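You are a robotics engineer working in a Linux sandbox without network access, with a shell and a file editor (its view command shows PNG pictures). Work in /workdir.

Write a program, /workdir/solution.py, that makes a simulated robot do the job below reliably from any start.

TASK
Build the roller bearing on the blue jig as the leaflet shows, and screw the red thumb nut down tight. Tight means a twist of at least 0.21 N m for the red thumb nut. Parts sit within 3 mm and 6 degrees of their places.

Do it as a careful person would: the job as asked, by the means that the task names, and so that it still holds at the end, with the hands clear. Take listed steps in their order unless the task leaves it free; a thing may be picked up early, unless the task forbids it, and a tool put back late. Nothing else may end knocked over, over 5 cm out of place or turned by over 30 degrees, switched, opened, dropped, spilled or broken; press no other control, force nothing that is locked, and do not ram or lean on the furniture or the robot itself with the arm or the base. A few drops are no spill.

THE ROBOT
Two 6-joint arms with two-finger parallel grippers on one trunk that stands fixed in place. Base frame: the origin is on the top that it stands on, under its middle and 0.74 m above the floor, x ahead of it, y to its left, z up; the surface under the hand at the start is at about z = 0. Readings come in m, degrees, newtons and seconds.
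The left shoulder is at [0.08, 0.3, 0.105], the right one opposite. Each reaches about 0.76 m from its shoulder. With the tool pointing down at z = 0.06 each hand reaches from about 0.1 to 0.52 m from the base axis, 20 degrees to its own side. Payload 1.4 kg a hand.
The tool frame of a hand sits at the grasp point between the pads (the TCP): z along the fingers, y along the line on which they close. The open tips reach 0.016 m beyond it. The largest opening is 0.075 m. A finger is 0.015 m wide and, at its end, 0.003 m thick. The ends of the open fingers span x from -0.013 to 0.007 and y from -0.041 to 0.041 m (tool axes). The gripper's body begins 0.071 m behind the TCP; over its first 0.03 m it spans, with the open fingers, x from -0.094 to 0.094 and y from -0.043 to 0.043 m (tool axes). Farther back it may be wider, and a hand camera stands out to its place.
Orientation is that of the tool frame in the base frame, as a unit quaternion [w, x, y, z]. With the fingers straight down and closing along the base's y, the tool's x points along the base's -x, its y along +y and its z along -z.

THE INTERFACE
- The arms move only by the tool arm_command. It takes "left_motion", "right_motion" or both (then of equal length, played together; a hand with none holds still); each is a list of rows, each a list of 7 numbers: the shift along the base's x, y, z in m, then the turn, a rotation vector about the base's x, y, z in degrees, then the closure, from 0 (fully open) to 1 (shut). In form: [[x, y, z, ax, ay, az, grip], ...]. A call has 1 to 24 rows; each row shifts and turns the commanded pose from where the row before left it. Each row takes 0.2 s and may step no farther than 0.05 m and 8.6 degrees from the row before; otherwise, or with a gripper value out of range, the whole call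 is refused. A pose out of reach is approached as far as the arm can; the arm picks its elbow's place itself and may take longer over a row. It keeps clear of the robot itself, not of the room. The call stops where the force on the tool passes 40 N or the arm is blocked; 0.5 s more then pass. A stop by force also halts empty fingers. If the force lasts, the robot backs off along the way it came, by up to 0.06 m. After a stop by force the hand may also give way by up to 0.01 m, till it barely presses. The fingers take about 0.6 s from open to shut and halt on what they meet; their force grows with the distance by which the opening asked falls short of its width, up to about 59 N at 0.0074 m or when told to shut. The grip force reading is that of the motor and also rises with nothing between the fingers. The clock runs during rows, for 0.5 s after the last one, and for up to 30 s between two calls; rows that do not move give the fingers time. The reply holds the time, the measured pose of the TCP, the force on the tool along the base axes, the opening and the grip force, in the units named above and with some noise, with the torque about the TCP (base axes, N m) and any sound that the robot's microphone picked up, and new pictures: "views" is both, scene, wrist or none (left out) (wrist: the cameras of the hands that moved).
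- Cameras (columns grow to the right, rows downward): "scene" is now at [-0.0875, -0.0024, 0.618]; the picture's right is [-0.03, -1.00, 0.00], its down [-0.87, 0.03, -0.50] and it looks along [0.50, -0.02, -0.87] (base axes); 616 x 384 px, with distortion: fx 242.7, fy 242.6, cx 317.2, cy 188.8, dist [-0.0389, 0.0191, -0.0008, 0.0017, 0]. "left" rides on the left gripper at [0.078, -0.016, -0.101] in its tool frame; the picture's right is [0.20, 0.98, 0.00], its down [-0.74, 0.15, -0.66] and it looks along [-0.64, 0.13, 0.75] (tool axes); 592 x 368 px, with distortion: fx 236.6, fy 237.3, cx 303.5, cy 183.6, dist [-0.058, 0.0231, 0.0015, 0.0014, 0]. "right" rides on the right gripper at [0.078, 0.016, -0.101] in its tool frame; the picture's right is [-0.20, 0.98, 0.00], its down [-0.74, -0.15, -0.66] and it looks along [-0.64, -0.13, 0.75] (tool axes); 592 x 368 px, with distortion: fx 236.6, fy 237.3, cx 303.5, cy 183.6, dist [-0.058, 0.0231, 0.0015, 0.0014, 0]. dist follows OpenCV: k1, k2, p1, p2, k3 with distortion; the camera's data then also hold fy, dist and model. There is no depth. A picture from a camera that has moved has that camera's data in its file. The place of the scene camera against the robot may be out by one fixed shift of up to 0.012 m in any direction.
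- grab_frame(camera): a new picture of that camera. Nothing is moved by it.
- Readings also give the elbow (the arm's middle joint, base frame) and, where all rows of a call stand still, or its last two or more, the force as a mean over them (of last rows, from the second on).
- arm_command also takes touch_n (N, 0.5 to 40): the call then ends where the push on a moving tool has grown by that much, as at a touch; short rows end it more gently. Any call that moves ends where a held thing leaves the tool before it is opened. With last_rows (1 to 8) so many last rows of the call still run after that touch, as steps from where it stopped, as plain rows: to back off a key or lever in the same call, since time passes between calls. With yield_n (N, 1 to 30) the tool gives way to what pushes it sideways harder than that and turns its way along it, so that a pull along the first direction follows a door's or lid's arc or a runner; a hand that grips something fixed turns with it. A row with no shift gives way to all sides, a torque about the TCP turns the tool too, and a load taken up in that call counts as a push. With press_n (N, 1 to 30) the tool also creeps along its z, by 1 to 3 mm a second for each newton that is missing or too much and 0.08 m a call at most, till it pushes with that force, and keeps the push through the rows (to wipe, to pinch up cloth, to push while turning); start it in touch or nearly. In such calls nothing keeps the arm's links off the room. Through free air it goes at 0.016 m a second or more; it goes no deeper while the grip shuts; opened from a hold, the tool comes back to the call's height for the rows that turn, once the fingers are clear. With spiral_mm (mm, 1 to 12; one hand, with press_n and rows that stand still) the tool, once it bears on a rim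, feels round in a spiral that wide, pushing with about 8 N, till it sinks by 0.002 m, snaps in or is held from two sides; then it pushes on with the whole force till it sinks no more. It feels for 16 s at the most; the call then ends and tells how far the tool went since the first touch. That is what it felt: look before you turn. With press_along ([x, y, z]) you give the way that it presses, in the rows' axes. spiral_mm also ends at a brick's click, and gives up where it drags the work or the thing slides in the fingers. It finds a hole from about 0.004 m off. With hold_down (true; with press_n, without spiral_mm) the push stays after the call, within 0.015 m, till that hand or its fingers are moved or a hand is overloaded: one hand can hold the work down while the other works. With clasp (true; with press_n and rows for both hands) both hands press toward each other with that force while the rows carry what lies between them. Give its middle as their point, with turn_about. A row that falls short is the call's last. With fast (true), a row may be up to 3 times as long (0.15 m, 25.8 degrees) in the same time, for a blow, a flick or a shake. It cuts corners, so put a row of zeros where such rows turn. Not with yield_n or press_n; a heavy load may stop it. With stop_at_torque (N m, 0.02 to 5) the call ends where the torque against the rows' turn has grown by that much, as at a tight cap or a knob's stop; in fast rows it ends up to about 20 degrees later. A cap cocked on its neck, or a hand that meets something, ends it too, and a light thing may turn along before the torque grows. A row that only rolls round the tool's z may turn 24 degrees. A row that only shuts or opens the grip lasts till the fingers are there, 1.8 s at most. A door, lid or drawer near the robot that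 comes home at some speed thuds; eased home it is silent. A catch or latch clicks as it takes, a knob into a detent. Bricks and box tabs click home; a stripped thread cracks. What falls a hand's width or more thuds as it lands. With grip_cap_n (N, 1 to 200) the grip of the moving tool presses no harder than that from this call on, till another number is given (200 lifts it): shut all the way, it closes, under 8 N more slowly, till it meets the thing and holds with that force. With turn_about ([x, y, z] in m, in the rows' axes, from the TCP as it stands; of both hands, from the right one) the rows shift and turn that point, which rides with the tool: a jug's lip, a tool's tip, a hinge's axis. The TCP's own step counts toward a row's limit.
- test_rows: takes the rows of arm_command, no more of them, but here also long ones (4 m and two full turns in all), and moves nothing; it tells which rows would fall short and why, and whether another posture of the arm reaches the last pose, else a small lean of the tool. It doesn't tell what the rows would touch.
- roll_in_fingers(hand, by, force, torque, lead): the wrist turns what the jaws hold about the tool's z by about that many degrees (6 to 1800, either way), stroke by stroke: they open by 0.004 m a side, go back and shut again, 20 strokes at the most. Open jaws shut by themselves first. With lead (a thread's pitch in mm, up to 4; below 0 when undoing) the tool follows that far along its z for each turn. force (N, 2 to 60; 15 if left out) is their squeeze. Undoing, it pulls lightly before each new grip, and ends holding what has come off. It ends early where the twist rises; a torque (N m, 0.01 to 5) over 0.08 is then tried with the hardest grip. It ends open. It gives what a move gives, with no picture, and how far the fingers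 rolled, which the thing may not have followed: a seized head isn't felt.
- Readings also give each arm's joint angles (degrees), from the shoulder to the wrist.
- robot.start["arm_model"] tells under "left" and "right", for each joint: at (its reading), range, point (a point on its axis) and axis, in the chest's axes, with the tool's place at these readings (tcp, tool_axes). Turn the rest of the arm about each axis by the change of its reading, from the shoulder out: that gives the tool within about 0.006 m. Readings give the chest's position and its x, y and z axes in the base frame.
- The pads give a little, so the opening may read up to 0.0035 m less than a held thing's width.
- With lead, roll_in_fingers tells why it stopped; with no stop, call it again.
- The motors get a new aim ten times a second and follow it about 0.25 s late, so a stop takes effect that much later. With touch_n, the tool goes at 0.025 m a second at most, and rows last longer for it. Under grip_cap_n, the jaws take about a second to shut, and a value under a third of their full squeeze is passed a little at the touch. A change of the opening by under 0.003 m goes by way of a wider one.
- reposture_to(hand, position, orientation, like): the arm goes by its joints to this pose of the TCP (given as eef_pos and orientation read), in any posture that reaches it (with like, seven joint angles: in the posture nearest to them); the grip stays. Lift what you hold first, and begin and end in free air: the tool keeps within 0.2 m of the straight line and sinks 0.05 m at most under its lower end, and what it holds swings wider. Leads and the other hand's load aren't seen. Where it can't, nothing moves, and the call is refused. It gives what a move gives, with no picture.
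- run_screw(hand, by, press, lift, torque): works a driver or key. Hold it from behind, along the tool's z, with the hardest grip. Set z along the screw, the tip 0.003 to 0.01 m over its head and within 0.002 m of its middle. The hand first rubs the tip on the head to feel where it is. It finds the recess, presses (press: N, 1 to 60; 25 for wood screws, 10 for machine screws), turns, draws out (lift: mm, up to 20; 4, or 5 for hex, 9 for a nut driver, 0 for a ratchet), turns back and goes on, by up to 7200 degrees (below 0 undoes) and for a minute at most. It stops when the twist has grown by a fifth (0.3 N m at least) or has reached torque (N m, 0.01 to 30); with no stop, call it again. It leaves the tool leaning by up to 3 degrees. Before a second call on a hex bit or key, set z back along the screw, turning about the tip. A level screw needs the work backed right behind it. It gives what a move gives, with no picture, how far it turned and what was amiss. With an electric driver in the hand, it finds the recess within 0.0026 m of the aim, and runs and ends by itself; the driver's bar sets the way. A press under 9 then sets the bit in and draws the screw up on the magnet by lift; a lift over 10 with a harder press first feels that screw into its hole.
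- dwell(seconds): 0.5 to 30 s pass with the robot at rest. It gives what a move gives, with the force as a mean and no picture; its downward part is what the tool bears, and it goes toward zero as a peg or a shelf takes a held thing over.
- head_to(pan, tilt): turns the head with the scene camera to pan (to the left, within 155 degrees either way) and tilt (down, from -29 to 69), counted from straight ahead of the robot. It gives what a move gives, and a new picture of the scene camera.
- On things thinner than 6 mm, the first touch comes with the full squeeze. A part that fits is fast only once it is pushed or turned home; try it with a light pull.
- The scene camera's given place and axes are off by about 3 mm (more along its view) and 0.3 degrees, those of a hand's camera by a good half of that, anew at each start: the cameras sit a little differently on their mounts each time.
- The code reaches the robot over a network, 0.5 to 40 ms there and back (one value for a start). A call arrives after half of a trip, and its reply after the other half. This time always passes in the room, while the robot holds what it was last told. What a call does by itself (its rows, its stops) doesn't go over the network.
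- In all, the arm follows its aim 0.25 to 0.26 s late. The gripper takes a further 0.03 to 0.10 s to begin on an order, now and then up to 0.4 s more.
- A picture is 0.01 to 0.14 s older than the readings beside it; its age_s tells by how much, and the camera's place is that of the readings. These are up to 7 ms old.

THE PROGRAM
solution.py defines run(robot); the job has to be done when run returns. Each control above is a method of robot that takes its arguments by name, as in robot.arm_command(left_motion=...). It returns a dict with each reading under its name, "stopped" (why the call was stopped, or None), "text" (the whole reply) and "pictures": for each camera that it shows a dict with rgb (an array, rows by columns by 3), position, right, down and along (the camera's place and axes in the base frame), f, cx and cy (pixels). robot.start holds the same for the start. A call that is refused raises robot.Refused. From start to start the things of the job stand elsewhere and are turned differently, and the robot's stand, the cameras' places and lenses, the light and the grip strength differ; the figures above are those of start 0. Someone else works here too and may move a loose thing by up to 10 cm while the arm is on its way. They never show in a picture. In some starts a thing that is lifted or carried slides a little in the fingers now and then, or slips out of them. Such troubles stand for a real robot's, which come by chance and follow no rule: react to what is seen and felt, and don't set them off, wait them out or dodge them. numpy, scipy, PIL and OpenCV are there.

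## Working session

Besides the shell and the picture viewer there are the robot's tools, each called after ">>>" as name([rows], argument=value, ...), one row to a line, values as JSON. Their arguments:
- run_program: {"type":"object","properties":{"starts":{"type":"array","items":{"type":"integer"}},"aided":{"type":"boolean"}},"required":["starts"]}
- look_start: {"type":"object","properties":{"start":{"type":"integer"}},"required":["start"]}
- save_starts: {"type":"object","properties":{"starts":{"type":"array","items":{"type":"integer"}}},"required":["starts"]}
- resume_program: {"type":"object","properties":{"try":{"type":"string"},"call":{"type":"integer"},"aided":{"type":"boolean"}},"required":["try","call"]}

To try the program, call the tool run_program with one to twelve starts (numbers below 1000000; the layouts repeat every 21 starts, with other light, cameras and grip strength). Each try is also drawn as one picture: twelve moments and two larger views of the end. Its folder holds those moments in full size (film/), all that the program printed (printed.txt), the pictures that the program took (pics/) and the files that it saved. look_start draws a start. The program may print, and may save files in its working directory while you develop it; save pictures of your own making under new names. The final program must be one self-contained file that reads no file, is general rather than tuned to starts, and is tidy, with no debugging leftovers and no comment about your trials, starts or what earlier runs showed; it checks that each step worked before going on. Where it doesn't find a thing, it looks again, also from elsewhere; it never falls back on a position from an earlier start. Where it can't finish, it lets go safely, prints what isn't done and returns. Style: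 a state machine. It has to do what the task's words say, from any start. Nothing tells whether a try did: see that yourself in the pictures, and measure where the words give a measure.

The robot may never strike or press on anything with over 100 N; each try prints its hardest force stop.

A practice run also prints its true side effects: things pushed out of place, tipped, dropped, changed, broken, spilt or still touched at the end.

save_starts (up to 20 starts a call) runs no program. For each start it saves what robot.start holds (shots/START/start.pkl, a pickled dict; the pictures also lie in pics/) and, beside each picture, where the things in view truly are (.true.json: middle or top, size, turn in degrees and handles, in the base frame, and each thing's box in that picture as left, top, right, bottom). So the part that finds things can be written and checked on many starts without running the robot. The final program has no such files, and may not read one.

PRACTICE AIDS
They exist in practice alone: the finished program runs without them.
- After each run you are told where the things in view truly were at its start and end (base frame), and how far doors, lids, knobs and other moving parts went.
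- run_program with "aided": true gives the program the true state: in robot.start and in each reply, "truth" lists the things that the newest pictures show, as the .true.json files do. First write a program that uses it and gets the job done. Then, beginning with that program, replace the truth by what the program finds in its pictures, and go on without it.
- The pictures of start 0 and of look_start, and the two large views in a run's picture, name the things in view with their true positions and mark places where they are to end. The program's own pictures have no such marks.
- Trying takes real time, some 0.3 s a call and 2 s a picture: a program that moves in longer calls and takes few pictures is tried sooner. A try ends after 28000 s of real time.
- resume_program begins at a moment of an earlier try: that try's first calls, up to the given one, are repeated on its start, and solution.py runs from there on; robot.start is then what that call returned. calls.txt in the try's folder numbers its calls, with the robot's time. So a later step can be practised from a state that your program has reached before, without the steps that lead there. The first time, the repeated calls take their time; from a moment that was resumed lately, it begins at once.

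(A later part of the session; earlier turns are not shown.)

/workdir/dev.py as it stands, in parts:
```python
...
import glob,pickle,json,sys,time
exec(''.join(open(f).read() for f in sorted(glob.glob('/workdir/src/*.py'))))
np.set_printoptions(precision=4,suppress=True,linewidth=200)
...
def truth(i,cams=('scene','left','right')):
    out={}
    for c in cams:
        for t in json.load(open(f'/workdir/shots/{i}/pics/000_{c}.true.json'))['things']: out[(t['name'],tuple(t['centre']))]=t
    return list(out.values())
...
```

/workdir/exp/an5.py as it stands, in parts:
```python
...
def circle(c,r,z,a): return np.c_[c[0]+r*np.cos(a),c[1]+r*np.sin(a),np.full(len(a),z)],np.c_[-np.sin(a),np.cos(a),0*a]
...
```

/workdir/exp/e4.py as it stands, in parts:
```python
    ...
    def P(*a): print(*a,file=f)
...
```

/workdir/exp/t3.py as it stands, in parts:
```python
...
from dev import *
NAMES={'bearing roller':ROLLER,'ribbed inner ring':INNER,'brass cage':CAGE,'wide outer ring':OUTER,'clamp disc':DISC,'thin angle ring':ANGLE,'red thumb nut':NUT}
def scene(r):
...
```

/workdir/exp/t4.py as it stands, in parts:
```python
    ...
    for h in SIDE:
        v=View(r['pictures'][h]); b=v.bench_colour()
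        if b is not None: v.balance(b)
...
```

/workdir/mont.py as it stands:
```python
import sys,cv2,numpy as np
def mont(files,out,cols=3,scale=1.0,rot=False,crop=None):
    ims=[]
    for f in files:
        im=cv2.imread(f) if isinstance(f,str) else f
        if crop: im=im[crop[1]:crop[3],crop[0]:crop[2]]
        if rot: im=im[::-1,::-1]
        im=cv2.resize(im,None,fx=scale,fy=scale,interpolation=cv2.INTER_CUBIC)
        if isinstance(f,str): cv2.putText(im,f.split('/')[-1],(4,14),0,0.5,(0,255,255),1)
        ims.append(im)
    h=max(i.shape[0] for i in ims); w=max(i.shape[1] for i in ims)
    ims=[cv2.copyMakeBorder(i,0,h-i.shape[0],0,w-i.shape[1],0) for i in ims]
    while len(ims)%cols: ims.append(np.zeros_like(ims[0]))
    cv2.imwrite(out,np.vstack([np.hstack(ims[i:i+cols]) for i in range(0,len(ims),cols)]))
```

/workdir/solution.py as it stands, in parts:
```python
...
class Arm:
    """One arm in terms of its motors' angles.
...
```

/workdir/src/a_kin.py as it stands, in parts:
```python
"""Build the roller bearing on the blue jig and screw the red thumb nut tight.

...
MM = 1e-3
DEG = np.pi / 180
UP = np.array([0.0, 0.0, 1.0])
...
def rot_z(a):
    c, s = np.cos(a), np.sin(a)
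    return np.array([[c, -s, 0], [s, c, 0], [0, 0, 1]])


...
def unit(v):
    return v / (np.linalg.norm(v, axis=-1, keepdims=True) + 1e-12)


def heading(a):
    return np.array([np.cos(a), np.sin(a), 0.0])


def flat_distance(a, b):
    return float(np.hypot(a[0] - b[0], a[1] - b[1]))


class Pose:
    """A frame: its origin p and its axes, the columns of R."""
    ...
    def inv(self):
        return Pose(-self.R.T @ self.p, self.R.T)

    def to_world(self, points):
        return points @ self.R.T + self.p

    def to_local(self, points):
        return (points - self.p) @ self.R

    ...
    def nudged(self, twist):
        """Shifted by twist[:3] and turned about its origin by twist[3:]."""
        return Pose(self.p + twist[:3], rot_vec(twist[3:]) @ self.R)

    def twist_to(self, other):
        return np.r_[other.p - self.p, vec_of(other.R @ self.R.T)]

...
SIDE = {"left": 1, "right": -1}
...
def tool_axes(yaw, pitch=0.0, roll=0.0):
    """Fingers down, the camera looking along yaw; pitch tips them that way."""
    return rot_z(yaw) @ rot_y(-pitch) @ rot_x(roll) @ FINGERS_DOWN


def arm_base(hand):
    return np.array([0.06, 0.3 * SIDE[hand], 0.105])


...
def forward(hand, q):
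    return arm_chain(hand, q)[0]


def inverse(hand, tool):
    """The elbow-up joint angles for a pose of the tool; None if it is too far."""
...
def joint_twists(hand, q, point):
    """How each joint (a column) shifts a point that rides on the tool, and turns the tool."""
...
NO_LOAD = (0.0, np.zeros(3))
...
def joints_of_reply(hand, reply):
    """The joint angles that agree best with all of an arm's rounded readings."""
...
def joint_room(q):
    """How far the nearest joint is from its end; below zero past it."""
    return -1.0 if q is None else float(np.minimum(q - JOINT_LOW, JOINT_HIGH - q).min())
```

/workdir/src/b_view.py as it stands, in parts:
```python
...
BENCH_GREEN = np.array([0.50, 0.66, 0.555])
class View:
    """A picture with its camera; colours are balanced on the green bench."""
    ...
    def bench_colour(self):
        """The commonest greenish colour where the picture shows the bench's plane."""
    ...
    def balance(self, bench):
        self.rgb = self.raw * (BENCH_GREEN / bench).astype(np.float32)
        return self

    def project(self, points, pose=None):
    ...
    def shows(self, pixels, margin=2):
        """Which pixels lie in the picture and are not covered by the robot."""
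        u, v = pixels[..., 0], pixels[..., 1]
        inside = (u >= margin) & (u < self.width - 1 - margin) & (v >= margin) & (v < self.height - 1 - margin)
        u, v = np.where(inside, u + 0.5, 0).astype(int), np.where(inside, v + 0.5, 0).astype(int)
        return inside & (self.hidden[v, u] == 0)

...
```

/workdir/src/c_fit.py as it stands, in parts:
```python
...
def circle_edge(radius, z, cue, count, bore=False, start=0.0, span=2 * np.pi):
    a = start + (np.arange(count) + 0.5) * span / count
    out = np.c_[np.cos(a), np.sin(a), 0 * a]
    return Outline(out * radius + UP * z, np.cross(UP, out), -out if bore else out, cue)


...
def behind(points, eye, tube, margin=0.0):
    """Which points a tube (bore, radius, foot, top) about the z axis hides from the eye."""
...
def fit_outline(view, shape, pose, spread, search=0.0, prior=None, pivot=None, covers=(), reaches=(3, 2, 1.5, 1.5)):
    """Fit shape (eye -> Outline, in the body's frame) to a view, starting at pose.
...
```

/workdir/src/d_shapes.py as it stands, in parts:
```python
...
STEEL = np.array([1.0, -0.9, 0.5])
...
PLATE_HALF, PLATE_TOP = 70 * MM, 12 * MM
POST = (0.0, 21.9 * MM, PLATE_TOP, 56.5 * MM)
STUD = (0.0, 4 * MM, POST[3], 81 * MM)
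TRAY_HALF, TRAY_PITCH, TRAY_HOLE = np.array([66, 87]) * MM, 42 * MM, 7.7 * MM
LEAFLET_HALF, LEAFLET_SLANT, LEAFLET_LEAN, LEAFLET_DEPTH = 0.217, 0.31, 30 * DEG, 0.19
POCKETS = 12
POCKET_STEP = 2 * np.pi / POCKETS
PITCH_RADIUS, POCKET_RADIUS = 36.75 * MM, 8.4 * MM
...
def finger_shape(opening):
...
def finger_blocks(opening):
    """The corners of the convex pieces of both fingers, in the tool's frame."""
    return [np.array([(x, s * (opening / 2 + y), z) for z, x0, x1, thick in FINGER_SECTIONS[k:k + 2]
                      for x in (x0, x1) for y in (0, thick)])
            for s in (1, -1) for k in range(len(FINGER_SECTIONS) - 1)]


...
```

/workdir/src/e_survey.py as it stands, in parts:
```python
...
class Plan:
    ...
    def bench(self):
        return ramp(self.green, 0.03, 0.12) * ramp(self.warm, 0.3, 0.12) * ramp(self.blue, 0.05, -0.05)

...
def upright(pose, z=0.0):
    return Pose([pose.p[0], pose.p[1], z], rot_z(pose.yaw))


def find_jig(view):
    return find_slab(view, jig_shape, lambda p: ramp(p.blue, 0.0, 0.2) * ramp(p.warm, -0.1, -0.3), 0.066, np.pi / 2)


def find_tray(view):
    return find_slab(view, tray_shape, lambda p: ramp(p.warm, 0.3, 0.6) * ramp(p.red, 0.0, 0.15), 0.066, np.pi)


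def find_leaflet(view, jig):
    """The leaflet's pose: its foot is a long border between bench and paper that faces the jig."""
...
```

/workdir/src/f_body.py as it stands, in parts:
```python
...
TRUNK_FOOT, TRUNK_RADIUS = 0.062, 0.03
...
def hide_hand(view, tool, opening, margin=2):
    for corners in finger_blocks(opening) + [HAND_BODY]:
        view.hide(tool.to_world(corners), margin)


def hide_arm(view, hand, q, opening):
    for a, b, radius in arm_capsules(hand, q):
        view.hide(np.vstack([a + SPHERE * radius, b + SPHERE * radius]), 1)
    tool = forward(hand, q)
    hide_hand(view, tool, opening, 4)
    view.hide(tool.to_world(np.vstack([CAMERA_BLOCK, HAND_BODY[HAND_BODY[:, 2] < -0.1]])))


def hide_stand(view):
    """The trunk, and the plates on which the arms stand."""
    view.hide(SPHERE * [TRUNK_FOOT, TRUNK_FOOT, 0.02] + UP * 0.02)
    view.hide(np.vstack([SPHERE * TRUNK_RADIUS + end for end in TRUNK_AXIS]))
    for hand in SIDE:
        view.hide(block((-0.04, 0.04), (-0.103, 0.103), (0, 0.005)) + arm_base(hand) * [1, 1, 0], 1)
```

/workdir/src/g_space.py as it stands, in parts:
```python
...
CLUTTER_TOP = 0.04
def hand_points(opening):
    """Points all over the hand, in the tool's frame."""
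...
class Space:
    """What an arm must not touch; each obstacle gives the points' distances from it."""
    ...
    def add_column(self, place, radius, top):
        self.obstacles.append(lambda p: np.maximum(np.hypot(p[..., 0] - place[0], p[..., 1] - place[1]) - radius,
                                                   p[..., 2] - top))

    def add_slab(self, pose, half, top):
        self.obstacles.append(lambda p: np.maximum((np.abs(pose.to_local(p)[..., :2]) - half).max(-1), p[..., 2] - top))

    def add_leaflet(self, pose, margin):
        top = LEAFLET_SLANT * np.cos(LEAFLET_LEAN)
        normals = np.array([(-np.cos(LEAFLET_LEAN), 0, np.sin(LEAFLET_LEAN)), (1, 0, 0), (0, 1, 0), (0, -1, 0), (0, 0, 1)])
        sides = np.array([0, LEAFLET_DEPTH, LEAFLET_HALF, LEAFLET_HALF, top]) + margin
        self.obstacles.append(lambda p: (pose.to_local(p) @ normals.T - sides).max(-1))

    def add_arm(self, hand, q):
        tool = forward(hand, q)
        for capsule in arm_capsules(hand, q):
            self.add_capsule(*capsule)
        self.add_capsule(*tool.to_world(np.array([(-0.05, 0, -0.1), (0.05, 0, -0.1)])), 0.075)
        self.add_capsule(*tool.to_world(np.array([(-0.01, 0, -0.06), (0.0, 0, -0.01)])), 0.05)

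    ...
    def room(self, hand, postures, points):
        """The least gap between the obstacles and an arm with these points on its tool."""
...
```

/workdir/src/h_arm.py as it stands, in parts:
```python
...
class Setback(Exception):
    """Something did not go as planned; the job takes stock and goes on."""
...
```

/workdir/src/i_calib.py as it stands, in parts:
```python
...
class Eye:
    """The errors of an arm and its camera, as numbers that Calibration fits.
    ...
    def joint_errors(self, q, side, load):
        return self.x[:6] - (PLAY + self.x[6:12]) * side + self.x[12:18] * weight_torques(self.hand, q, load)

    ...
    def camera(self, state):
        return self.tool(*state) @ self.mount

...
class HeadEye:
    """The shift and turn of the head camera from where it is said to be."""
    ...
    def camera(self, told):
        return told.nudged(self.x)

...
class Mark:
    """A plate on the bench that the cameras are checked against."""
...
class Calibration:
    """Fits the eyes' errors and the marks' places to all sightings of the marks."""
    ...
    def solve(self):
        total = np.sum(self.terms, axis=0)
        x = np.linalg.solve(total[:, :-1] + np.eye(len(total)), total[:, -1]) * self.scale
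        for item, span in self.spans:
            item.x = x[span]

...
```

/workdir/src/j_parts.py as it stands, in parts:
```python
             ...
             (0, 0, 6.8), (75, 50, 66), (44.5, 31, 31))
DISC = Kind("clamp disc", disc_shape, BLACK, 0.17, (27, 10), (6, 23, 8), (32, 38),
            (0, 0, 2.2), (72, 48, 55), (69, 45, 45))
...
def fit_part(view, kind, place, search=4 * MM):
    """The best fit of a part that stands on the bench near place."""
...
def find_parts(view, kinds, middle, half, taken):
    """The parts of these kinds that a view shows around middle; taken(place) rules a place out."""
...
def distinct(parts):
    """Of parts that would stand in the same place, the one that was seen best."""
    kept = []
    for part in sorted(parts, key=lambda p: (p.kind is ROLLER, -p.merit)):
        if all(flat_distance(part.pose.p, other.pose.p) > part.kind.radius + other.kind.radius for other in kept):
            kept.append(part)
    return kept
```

```bash
cd /workdir && cat > src/k_hand.py <<'EOF'


# --------------------------------------------------------------------------
# A hand with its camera and what it holds
# --------------------------------------------------------------------------

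PAD = np.array([0.0, 0.0, 11 * MM])
MOUNT_DOUBT = np.array([1.7 * MM] * 3 + [0.17 * DEG] * 3)
WRIST_RESERVE = 1.2 * DEG


def grip_pose(kind, pitch, side=1):
    """The pose of the tool in the frame of a part that it holds."""
    R = tool_axes(0.0, pitch)
    lowest = ((finger_blocks(0.0)[0] - PAD) @ R.T)[:, 2].min()
    return Pose(kind.pinch * [1, side, 1] - UP * lowest - R @ PAD, R)


def part_points(kind):
    return np.vstack([circle_edge(r, z, STEEL, 12).points for r, z in
                      ((kind.radius, 0), (kind.radius / 2, 0), (kind.radius, kind.height))])


class Hand:
    """An arm, its camera and the part in its fingers.

    bias moves the calibrated pose of the tool to where the last picture put it;
    held is the pose of the part in the tool's frame.
    """

    def __init__(self, robot, name):
        self.name, self.arm = name, Arm(robot, name)
        self.told_mount = forward(name, self.arm.q).inv() @ View(robot.start["pictures"][name]).told
        self.eye = Eye(name, self.told_mount)
        self.bias, self.mounts, self.bench_colour = Pose(), [], BENCH_GREEN
        self.part = self.held = self.width = None

    @property
    def tool(self):
        return self.bias @ self.eye.tool(*self.arm.state)

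    def hold(self, part, held):
        self.part, self.held = part, held
        self.arm.load = (part.kind.mass, held.to_world(UP * part.kind.height / 2)) if part else NO_LOAD

    def points(self, opening=None):
        points = hand_points(self.arm.opening if opening is None else opening)
        return np.vstack([points, self.held.to_world(part_points(self.part.kind))]) if self.part else points

    def view(self):
        """The picture that came with the last move."""
        view = View(self.arm.reply["pictures"][self.name], self.eye.camera(self.arm.state))
        colour = view.bench_colour()
        self.bench_colour = self.bench_colour if colour is None else colour
        hide_hand(view, self.eye.tool(*self.arm.state), self.arm.opening)
        return view.balance(self.bench_colour)

    def check_mount(self):
        """Measure the camera's seat on the hand by the open fingers in its picture."""
        view, fingers = self.view(), finger_shape(self.arm.opening)
        view.pose, view.hidden = self.told_mount, view.hidden * 0
        fit = fit_outline(view, lambda eye: fingers, Pose(), MOUNT_DOUBT, pivot=view.pose.p, reaches=(6, 4, 2.5, 1.5, 1.5))
        if fit.support > 0.85:
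            self.mounts.append(self.told_mount.twist_to(fit.pose.inv() @ self.told_mount))
            self.eye.first_mount = self.told_mount.nudged(np.median(self.mounts, axis=0))

    def posture(self, tool, exact=True):
        """The posture that puts the tool at a pose; None if the arm cannot take it."""
        if exact:
            q = self.eye.posture(self.bias.inv() @ tool, 0, self.arm.load)
        else:
            q = inverse(self.name, tool)
            q = None if q is None else q - self.eye.x[:6]
        return q if joint_room(q) > (0 if exact else WRIST_RESERVE) else None

    def raised(self, tool, height, exact=True):
        """The posture with the tool so much higher, leaning outward if the wrist needs that."""
        pad = Pose(tool.to_world(PAD))
        across = unit(np.cross(pad.p - arm_base(self.name), UP))
        for lean in np.arange(0, 0.01 + abs(height) * 0.3 / MM, 1.5) * DEG:
            for sign in (1, -1):
                q = self.posture(pad.nudged(np.r_[UP * height, across * lean * sign]) @ pad.inv() @ tool, exact)
                if joint_room(q) > min(WRIST_RESERVE, height * 0.1 * DEG / MM):
                    return q
        return None

    def shaft(self, tool, first, last, pace):
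        """Legs along the vertical through a pose of the tool, between two heights above it."""
        heights = np.linspace(first, last, 2 + int(abs(last - first) / 0.015))[1:]
        legs = [(self.raised(tool, height), pace) for height in heights]
        if any(q is None for q, _ in legs):
            raise Setback(f"the {self.name} arm cannot go straight up or down there")
        return legs

    def swung(self, part_pose, goal):
        """Turns of shoulder and wrist that bring a held part from part_pose to the point goal."""
        links, turn = self.arm.links, np.zeros(6)
        errors = self.eye.joint_errors(links, 0, self.arm.load)
        start = forward(self.name, links + errors)
        foot = start.to_world(self.tool.to_local(part_pose.p))
        for _ in range(3):
            now = (forward(self.name, links + errors + turn) @ start.inv()).to_world(foot)
            slope = joint_twists(self.name, links + errors + turn, now)[:3, [1, 3, 4]]
            turn[[1, 3, 4]] += np.linalg.solve(slope, goal - part_pose.p - (now - foot))
        return turn
EOF
cat > src/l_bench.py <<'EOF'


# --------------------------------------------------------------------------
# What is known of the bench
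# --------------------------------------------------------------------------

ROUGH_SIGHT = np.array([0.02] * 3 + [0.06] * 3)
FINE_SIGHT = np.array([3 * MM] * 3 + [1 * DEG] * 3)
NEARBY = 0.12
POCKET_ORDER = (0, 6, 3, 9, 1, 7, 4, 10, 2, 8, 5, 11)
STEPS = (INNER, CAGE) + (ROLLER,) * POCKETS + (OUTER, ANGLE, DISC, NUT)


class Bench:
    """The jig, the tray, the leaflet, the loose parts and those that are built in.

    The poses of the built parts are given in the jig's frame.
    """

    def __init__(self, jig, tray, leaflet, eyes):
        self.marks = [Mark(jig, jig_shape)] + ([Mark(tray, tray_shape)] if tray else [])
        self.leaflet, self.head = leaflet, HeadEye()
        self.calibration = Calibration(eyes + [self.head] + self.marks)
        self.loose, self.built = [], []

    @property
    def jig(self):
        return self.marks[0].pose

    @property
    def next_kind(self):
        return STEPS[len(self.built)] if len(self.built) < len(STEPS) else None

    def built_part(self, kind):
        return next((part for part in self.built if part.kind is kind), None)

    def seat(self, kind):
        """Where the next part of a kind belongs, in the jig's frame."""
        place = np.zeros(3)
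        if kind is ROLLER:
            cage, inner = self.built_part(CAGE).pose, self.built_part(INNER).pose
            pocket = POCKET_ORDER[sum(part.kind is ROLLER for part in self.built)]
            out = cage.to_world(heading(pocket * POCKET_STEP) * (PITCH_RADIUS + 0.2 * MM)) - inner.p
            place = inner.p + unit(out) * max(np.linalg.norm(out), PITCH_RADIUS + 0.3 * MM)
        elif kind in (CAGE, OUTER):
            place = self.built_part(INNER).pose.p
        return np.array([place[0], place[1], kind.seat])

    def standing(self):
        """Every part with its pose in the base frame."""
        return [(part, part.pose) for part in self.loose] + [(part, self.jig @ part.pose) for part in self.built]

    def covers(self, without=None):
        return [(pose, part.kind.tube) for part, pose in self.standing() if part is not without]

    def taken(self, place):
        """Whether something other than a loose part stands at a place."""
        on_plate = any((np.abs(mark.pose.to_local(place)[:2]) < half + 4 * MM).all()
                       for mark, half in zip(self.marks, (PLATE_HALF, TRAY_HALF)))
        ahead, aside, _ = self.leaflet.to_local(place)
        on_robot = any((np.abs(place - arm_base(hand))[:2] < [0.045, 0.107]).all() for hand in SIDE)
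        return on_plate or on_robot or np.linalg.norm(place) < TRUNK_FOOT or (ahead > 0 and abs(aside) < LEAFLET_HALF * (1 + 4 * ahead))

    def space(self, other, fine=False, without=None):
        """The obstacles: all the parts if fine, else a level above them."""
        space = Space(-0.01 if fine else CLUTTER_TOP)
        space.add_leaflet(self.leaflet, 0.01)
        space.add_arm(other.name, other.arm.q)
        if fine:
            for mark, half in zip(self.marks, (PLATE_HALF, TRAY_HALF)):
                space.add_slab(mark.pose, half, PLATE_TOP)
            for tube in (POST, STUD):
                space.add_column(self.jig.p, tube[1], tube[3])
            for part in self.loose:
                if part is not without:
                    space.add_column(part.pose.p, part.kind.radius, part.kind.height)
        else:
            space.add_column(self.jig.p, OUTER.radius, OUTER.seat + OUTER.height)
            space.add_column(self.jig.p, INNER.radius, DISC.seat + DISC.height)
            space.add_column(self.jig.p, NUT.radius, STUD[3])
        return space

    def sight(self, eye, state, view, covers=(), rough=False):
        """Check a camera against the jig and the tray, and set the view's pose right."""
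        covers, on_jig = self.covers() + list(covers), None
        for mark in self.marks[::-1]:
            near = [cover for cover in covers if flat_distance(cover[0].p, mark.pose.p) < 0.2]
            fit = (fit_outline(view, mark.shape, mark.pose, ROUGH_SIGHT, 0.02, covers=near, reaches=(8, 5, 3, 2, 1.5, 1.5)) if rough
                   else fit_outline(view, mark.shape, mark.pose, FINE_SIGHT, covers=near, reaches=(4, 2, 1.5, 1.5)))
            if fit.support > 0.7 and fit.count > (50 if rough else 30):
                on_jig = self.calibration.add(eye, state, mark, view, fit)
        view.pose = on_jig or eye.camera(state)
        return on_jig is not None

    def in_plain_sight(self, view, part):
        rim = circle_edge(part.kind.radius, part.kind.height, STEEL, 12).points + part.pose.p
        return view.shows(view.project(rim), 4).all() and not any(
            behind(pose.to_local(rim), pose.to_local(view.pose.p), tube).any() for pose, tube in self.covers(part))

    def refresh(self, view, middle, half=NEARBY):
        """Bring the loose parts around middle up to date with a view."""
        for part in [part for part in self.loose if flat_distance(part.pose.p, middle) < half]:
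            fit = fit_part(view, part.kind, part.pose.p, 10 * MM)
            if convincing(fit, part.kind):
                part.pose = upright(fit.pose)
            elif self.in_plain_sight(view, part):
                self.loose.remove(part)

        def taken(place):
            return self.taken(place) or any(flat_distance(place, part.pose.p) < part.kind.radius + 8 * MM for part in self.loose)

        self.add(find_parts(view, self.wanted(), middle, (half, half), taken))

    def wanted(self):
        return [kind for kind in KINDS if kind in STEPS[len(self.built):]]

    def add(self, parts):
        """Take in newly seen parts; there is but one of each kind, except for the rollers."""
        for part in parts:
            rivals = [other for other in self.loose if other.kind is part.kind is not ROLLER]
            if all(part.merit > min(other.merit, 0.9) for other in rivals):
                self.loose = [other for other in self.loose if other not in rivals] + [part]
        self.loose = distinct(self.loose)
EOF
cat > src/m_plan.py <<'EOF'


# --------------------------------------------------------------------------
# Choosing hands, grips and places
# --------------------------------------------------------------------------

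CARRY_LEVEL = CLUTTER_TOP + 0.015
OVER_STUD = STUD[3] + 0.012
YAWS = np.arange(0, 360, 15) * DEG
PITCHES = np.array([0, 5, -5, 10, -10, 15, -15, 22, -22, 30, 40, 50]) * DEG
LET_GO = 6 * MM


@dataclass(eq=False)
class Stand:
    """Where a hand stands to take or leave a part: the part's pose and the posture high above."""

    pose: Pose
    above: np.ndarray
    cost: float


@dataclass(eq=False)
class Move:
    """A part's way to the jig, or, if spot is given, to a better place on the bench."""

    hand: Hand
    part: Part
    grip: Pose
    pick: Stand
    cost: float
    spot: np.ndarray = None


def best_stand(hand, space, poses, grip, opening, rise, least, liking=lambda pose: 0.0):
    """Of the poses of a part held by grip, the one that the hand serves best; None if none."""
    options, points = [], hand_points(opening)
    for pose in poses:
        q = hand.posture(pose @ grip, exact=False)
        if q is not None:
            cramped = max(0.0, 1 - joint_room(q) / (8 * DEG))
            options.append((0.15 * q[5] ** 2 + 0.5 * cramped + liking(pose), pose, q))
    best = None
    for cost, pose, q in sorted(options, key=lambda option: option[0]):
        if best and cost > best.cost:
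            break
        tool = pose @ grip
        gap = min(space.gap(tool.to_world(points) + UP * height).min() for height in (0, 0.012, 0.03))
        cost += 2 * max(0.0, 1 - gap / (3 * least))
        if gap > least and (best is None or cost < best.cost):
            above = hand.raised(tool, rise, exact=False)
            if above is not None and space.room(hand.name, [q, above], points[-30:]) > 0.012:
                best = Stand(pose, above, cost)
    return best


def yaws_of(kind, yaw):
    return yaw + np.arange(0, 2 * np.pi - 0.01, kind.turn) if kind.turn else YAWS


class Planner:
    """Works out how the parts get from the bench to the jig."""

    def __init__(self, bench, hands):
        self.bench, self.hands = bench, hands

    def space(self, hand, fine=False, without=None, parked=False):
        other = next(other for other in self.hands if other is not hand)
        return self.bench.space(other.name, park_posture(other.name) if parked else other.arm.q, fine, without)

    def on_bench(self, hand, part, pose, grip, opening):
        poses = [Pose(pose.p, rot_z(yaw)) for yaw in yaws_of(part.kind, pose.yaw)]
        rise = CARRY_LEVEL - (0 if opening < part.kind.widths[0] else part.kind.pinch[2])
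        return best_stand(hand, self.space(hand, True, part, True), poses, grip, opening, rise, 3 * MM)

    def on_jig(self, hand, kind, grip):
        """The stand for building a part in; its pose is the one at which the part enters."""
        jig = self.bench.jig
        place = jig.to_world(self.bench.seat(kind)) * [1, 1, 0] + UP * kind.entry
        space = self.space(hand, True, parked=True) if kind is ROLLER else self.space(hand, True, parked=True)
        poses = [Pose(place, rot_z(yaw)) for yaw in yaws_of(kind, jig.yaw)]
        out = unit((place - jig.p) * [1, 1, 0]) * (kind is ROLLER)
        return best_stand(hand, space, poses, grip, kind.widths[2] + LET_GO, OVER_STUD - kind.entry, 1.5 * MM,
                          lambda pose: 0.4 * (1 - pose.R[:, 0] @ out))

    def grips(self, kind, steepest):
        for pitch in PITCHES[np.abs(PITCHES) <= steepest]:
            for side in (1, -1) if kind.pinch[1] else (1,):
                yield abs(pitch) / (8 * DEG), grip_pose(kind, pitch, side)

    def direct(self, hand, part, pose, steepest):
        """The best move of a part, if it stood at pose, straight to the jig."""
        best = None
        for cost, grip in self.grips(part.kind, steepest):
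            if best and cost > best.cost:
                break
            pick = self.on_bench(hand, part, pose, grip, part.kind.widths[0])
            place = pick and self.on_jig(hand, part.kind, grip)
            if place and (best is None or cost + pick.cost + place.cost < best.cost):
                best = Move(hand, part, grip, pick, cost + pick.cost + place.cost)
        return best
EOF
cat > exp/lay.py <<'EOF'
import sys; sys.path.insert(0,'/workdir')
from dev import *
import matplotlib
EOF
python3 -c "import matplotlib" ; python3 - <<'EOF'
import sys; sys.path.insert(0,'/workdir')
import os; os.chdir('/workdir')
from dev import *
NAMES={'bearing roller':'r','ribbed inner ring':'I','brass cage':'C','wide outer ring':'O','clamp disc':'D','thin angle ring':'A','red thumb nut':'N'}
ims=[]
for i in range(21):
    r=start(i); v=View(r['pictures']['scene']); v.balance(v.bench_colour()); hide_stand(v)
    for h in SIDE: hide_arm(v,h,joints_of_reply(h,r),0.075)
    jig=find_jig(v); tray=find_tray(v); lf=find_leaflet(v,jig)
    im=np.full((270,400,3),255,np.uint8); P=lambda p:(int(200-p[1]*290),int(255-p[0]*290))
    for h in SIDE:
        cv2.circle(im,P(arm_base(h)),int(.47*290),(200,200,200),1); cv2.circle(im,P(arm_base(h)),10,(0,0,0),-1)
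    for m,half,c in ((jig,[.07,.07],(255,0,0)),(tray,TRAY_HALF,(0,150,255))):
        if m: cv2.fillPoly(im,[np.array([P(m.to_world(np.array([a*half[0],b*half[1],0]))) for a,b in ((1,1),(1,-1),(-1,-1),(-1,1))])],c)
    cv2.line(im,*[P(lf.to_world(np.array([0,s*LEAFLET_HALF,0]))) for s in (1,-1)],(0,0,0),2)
    T=truth(i)
    for t in T:
        cv2.circle(im,P(t['centre']),max(2,int(t['size'][0]*145)),(0,120,0),1 if NAMES[t['name']]!='r' else -1)
        if NAMES[t['name']]!='r': cv2.putText(im,NAMES[t['name']],tuple(np.array(P(t['centre']))+[-4,4]),0,0.4,(0,0,255),1)
    cv2.putText(im,f'{i} n={len(T)}',(4,14),0,0.5,(0,0,0),1); cv2.rectangle(im,(0,0),(399,269),(0,0,0)); ims.append(im)
    pickle.dump((jig,tray,lf,T),open(f'shots/{i}/lay.pkl','wb'))
mont(ims,'v/a.png',4)
EOF
```

```text
Traceback (most recent call last):
  File "<string>", line 1, in <module>
    import matplotlib
ModuleNotFoundError: No module named 'matplotlib'
```

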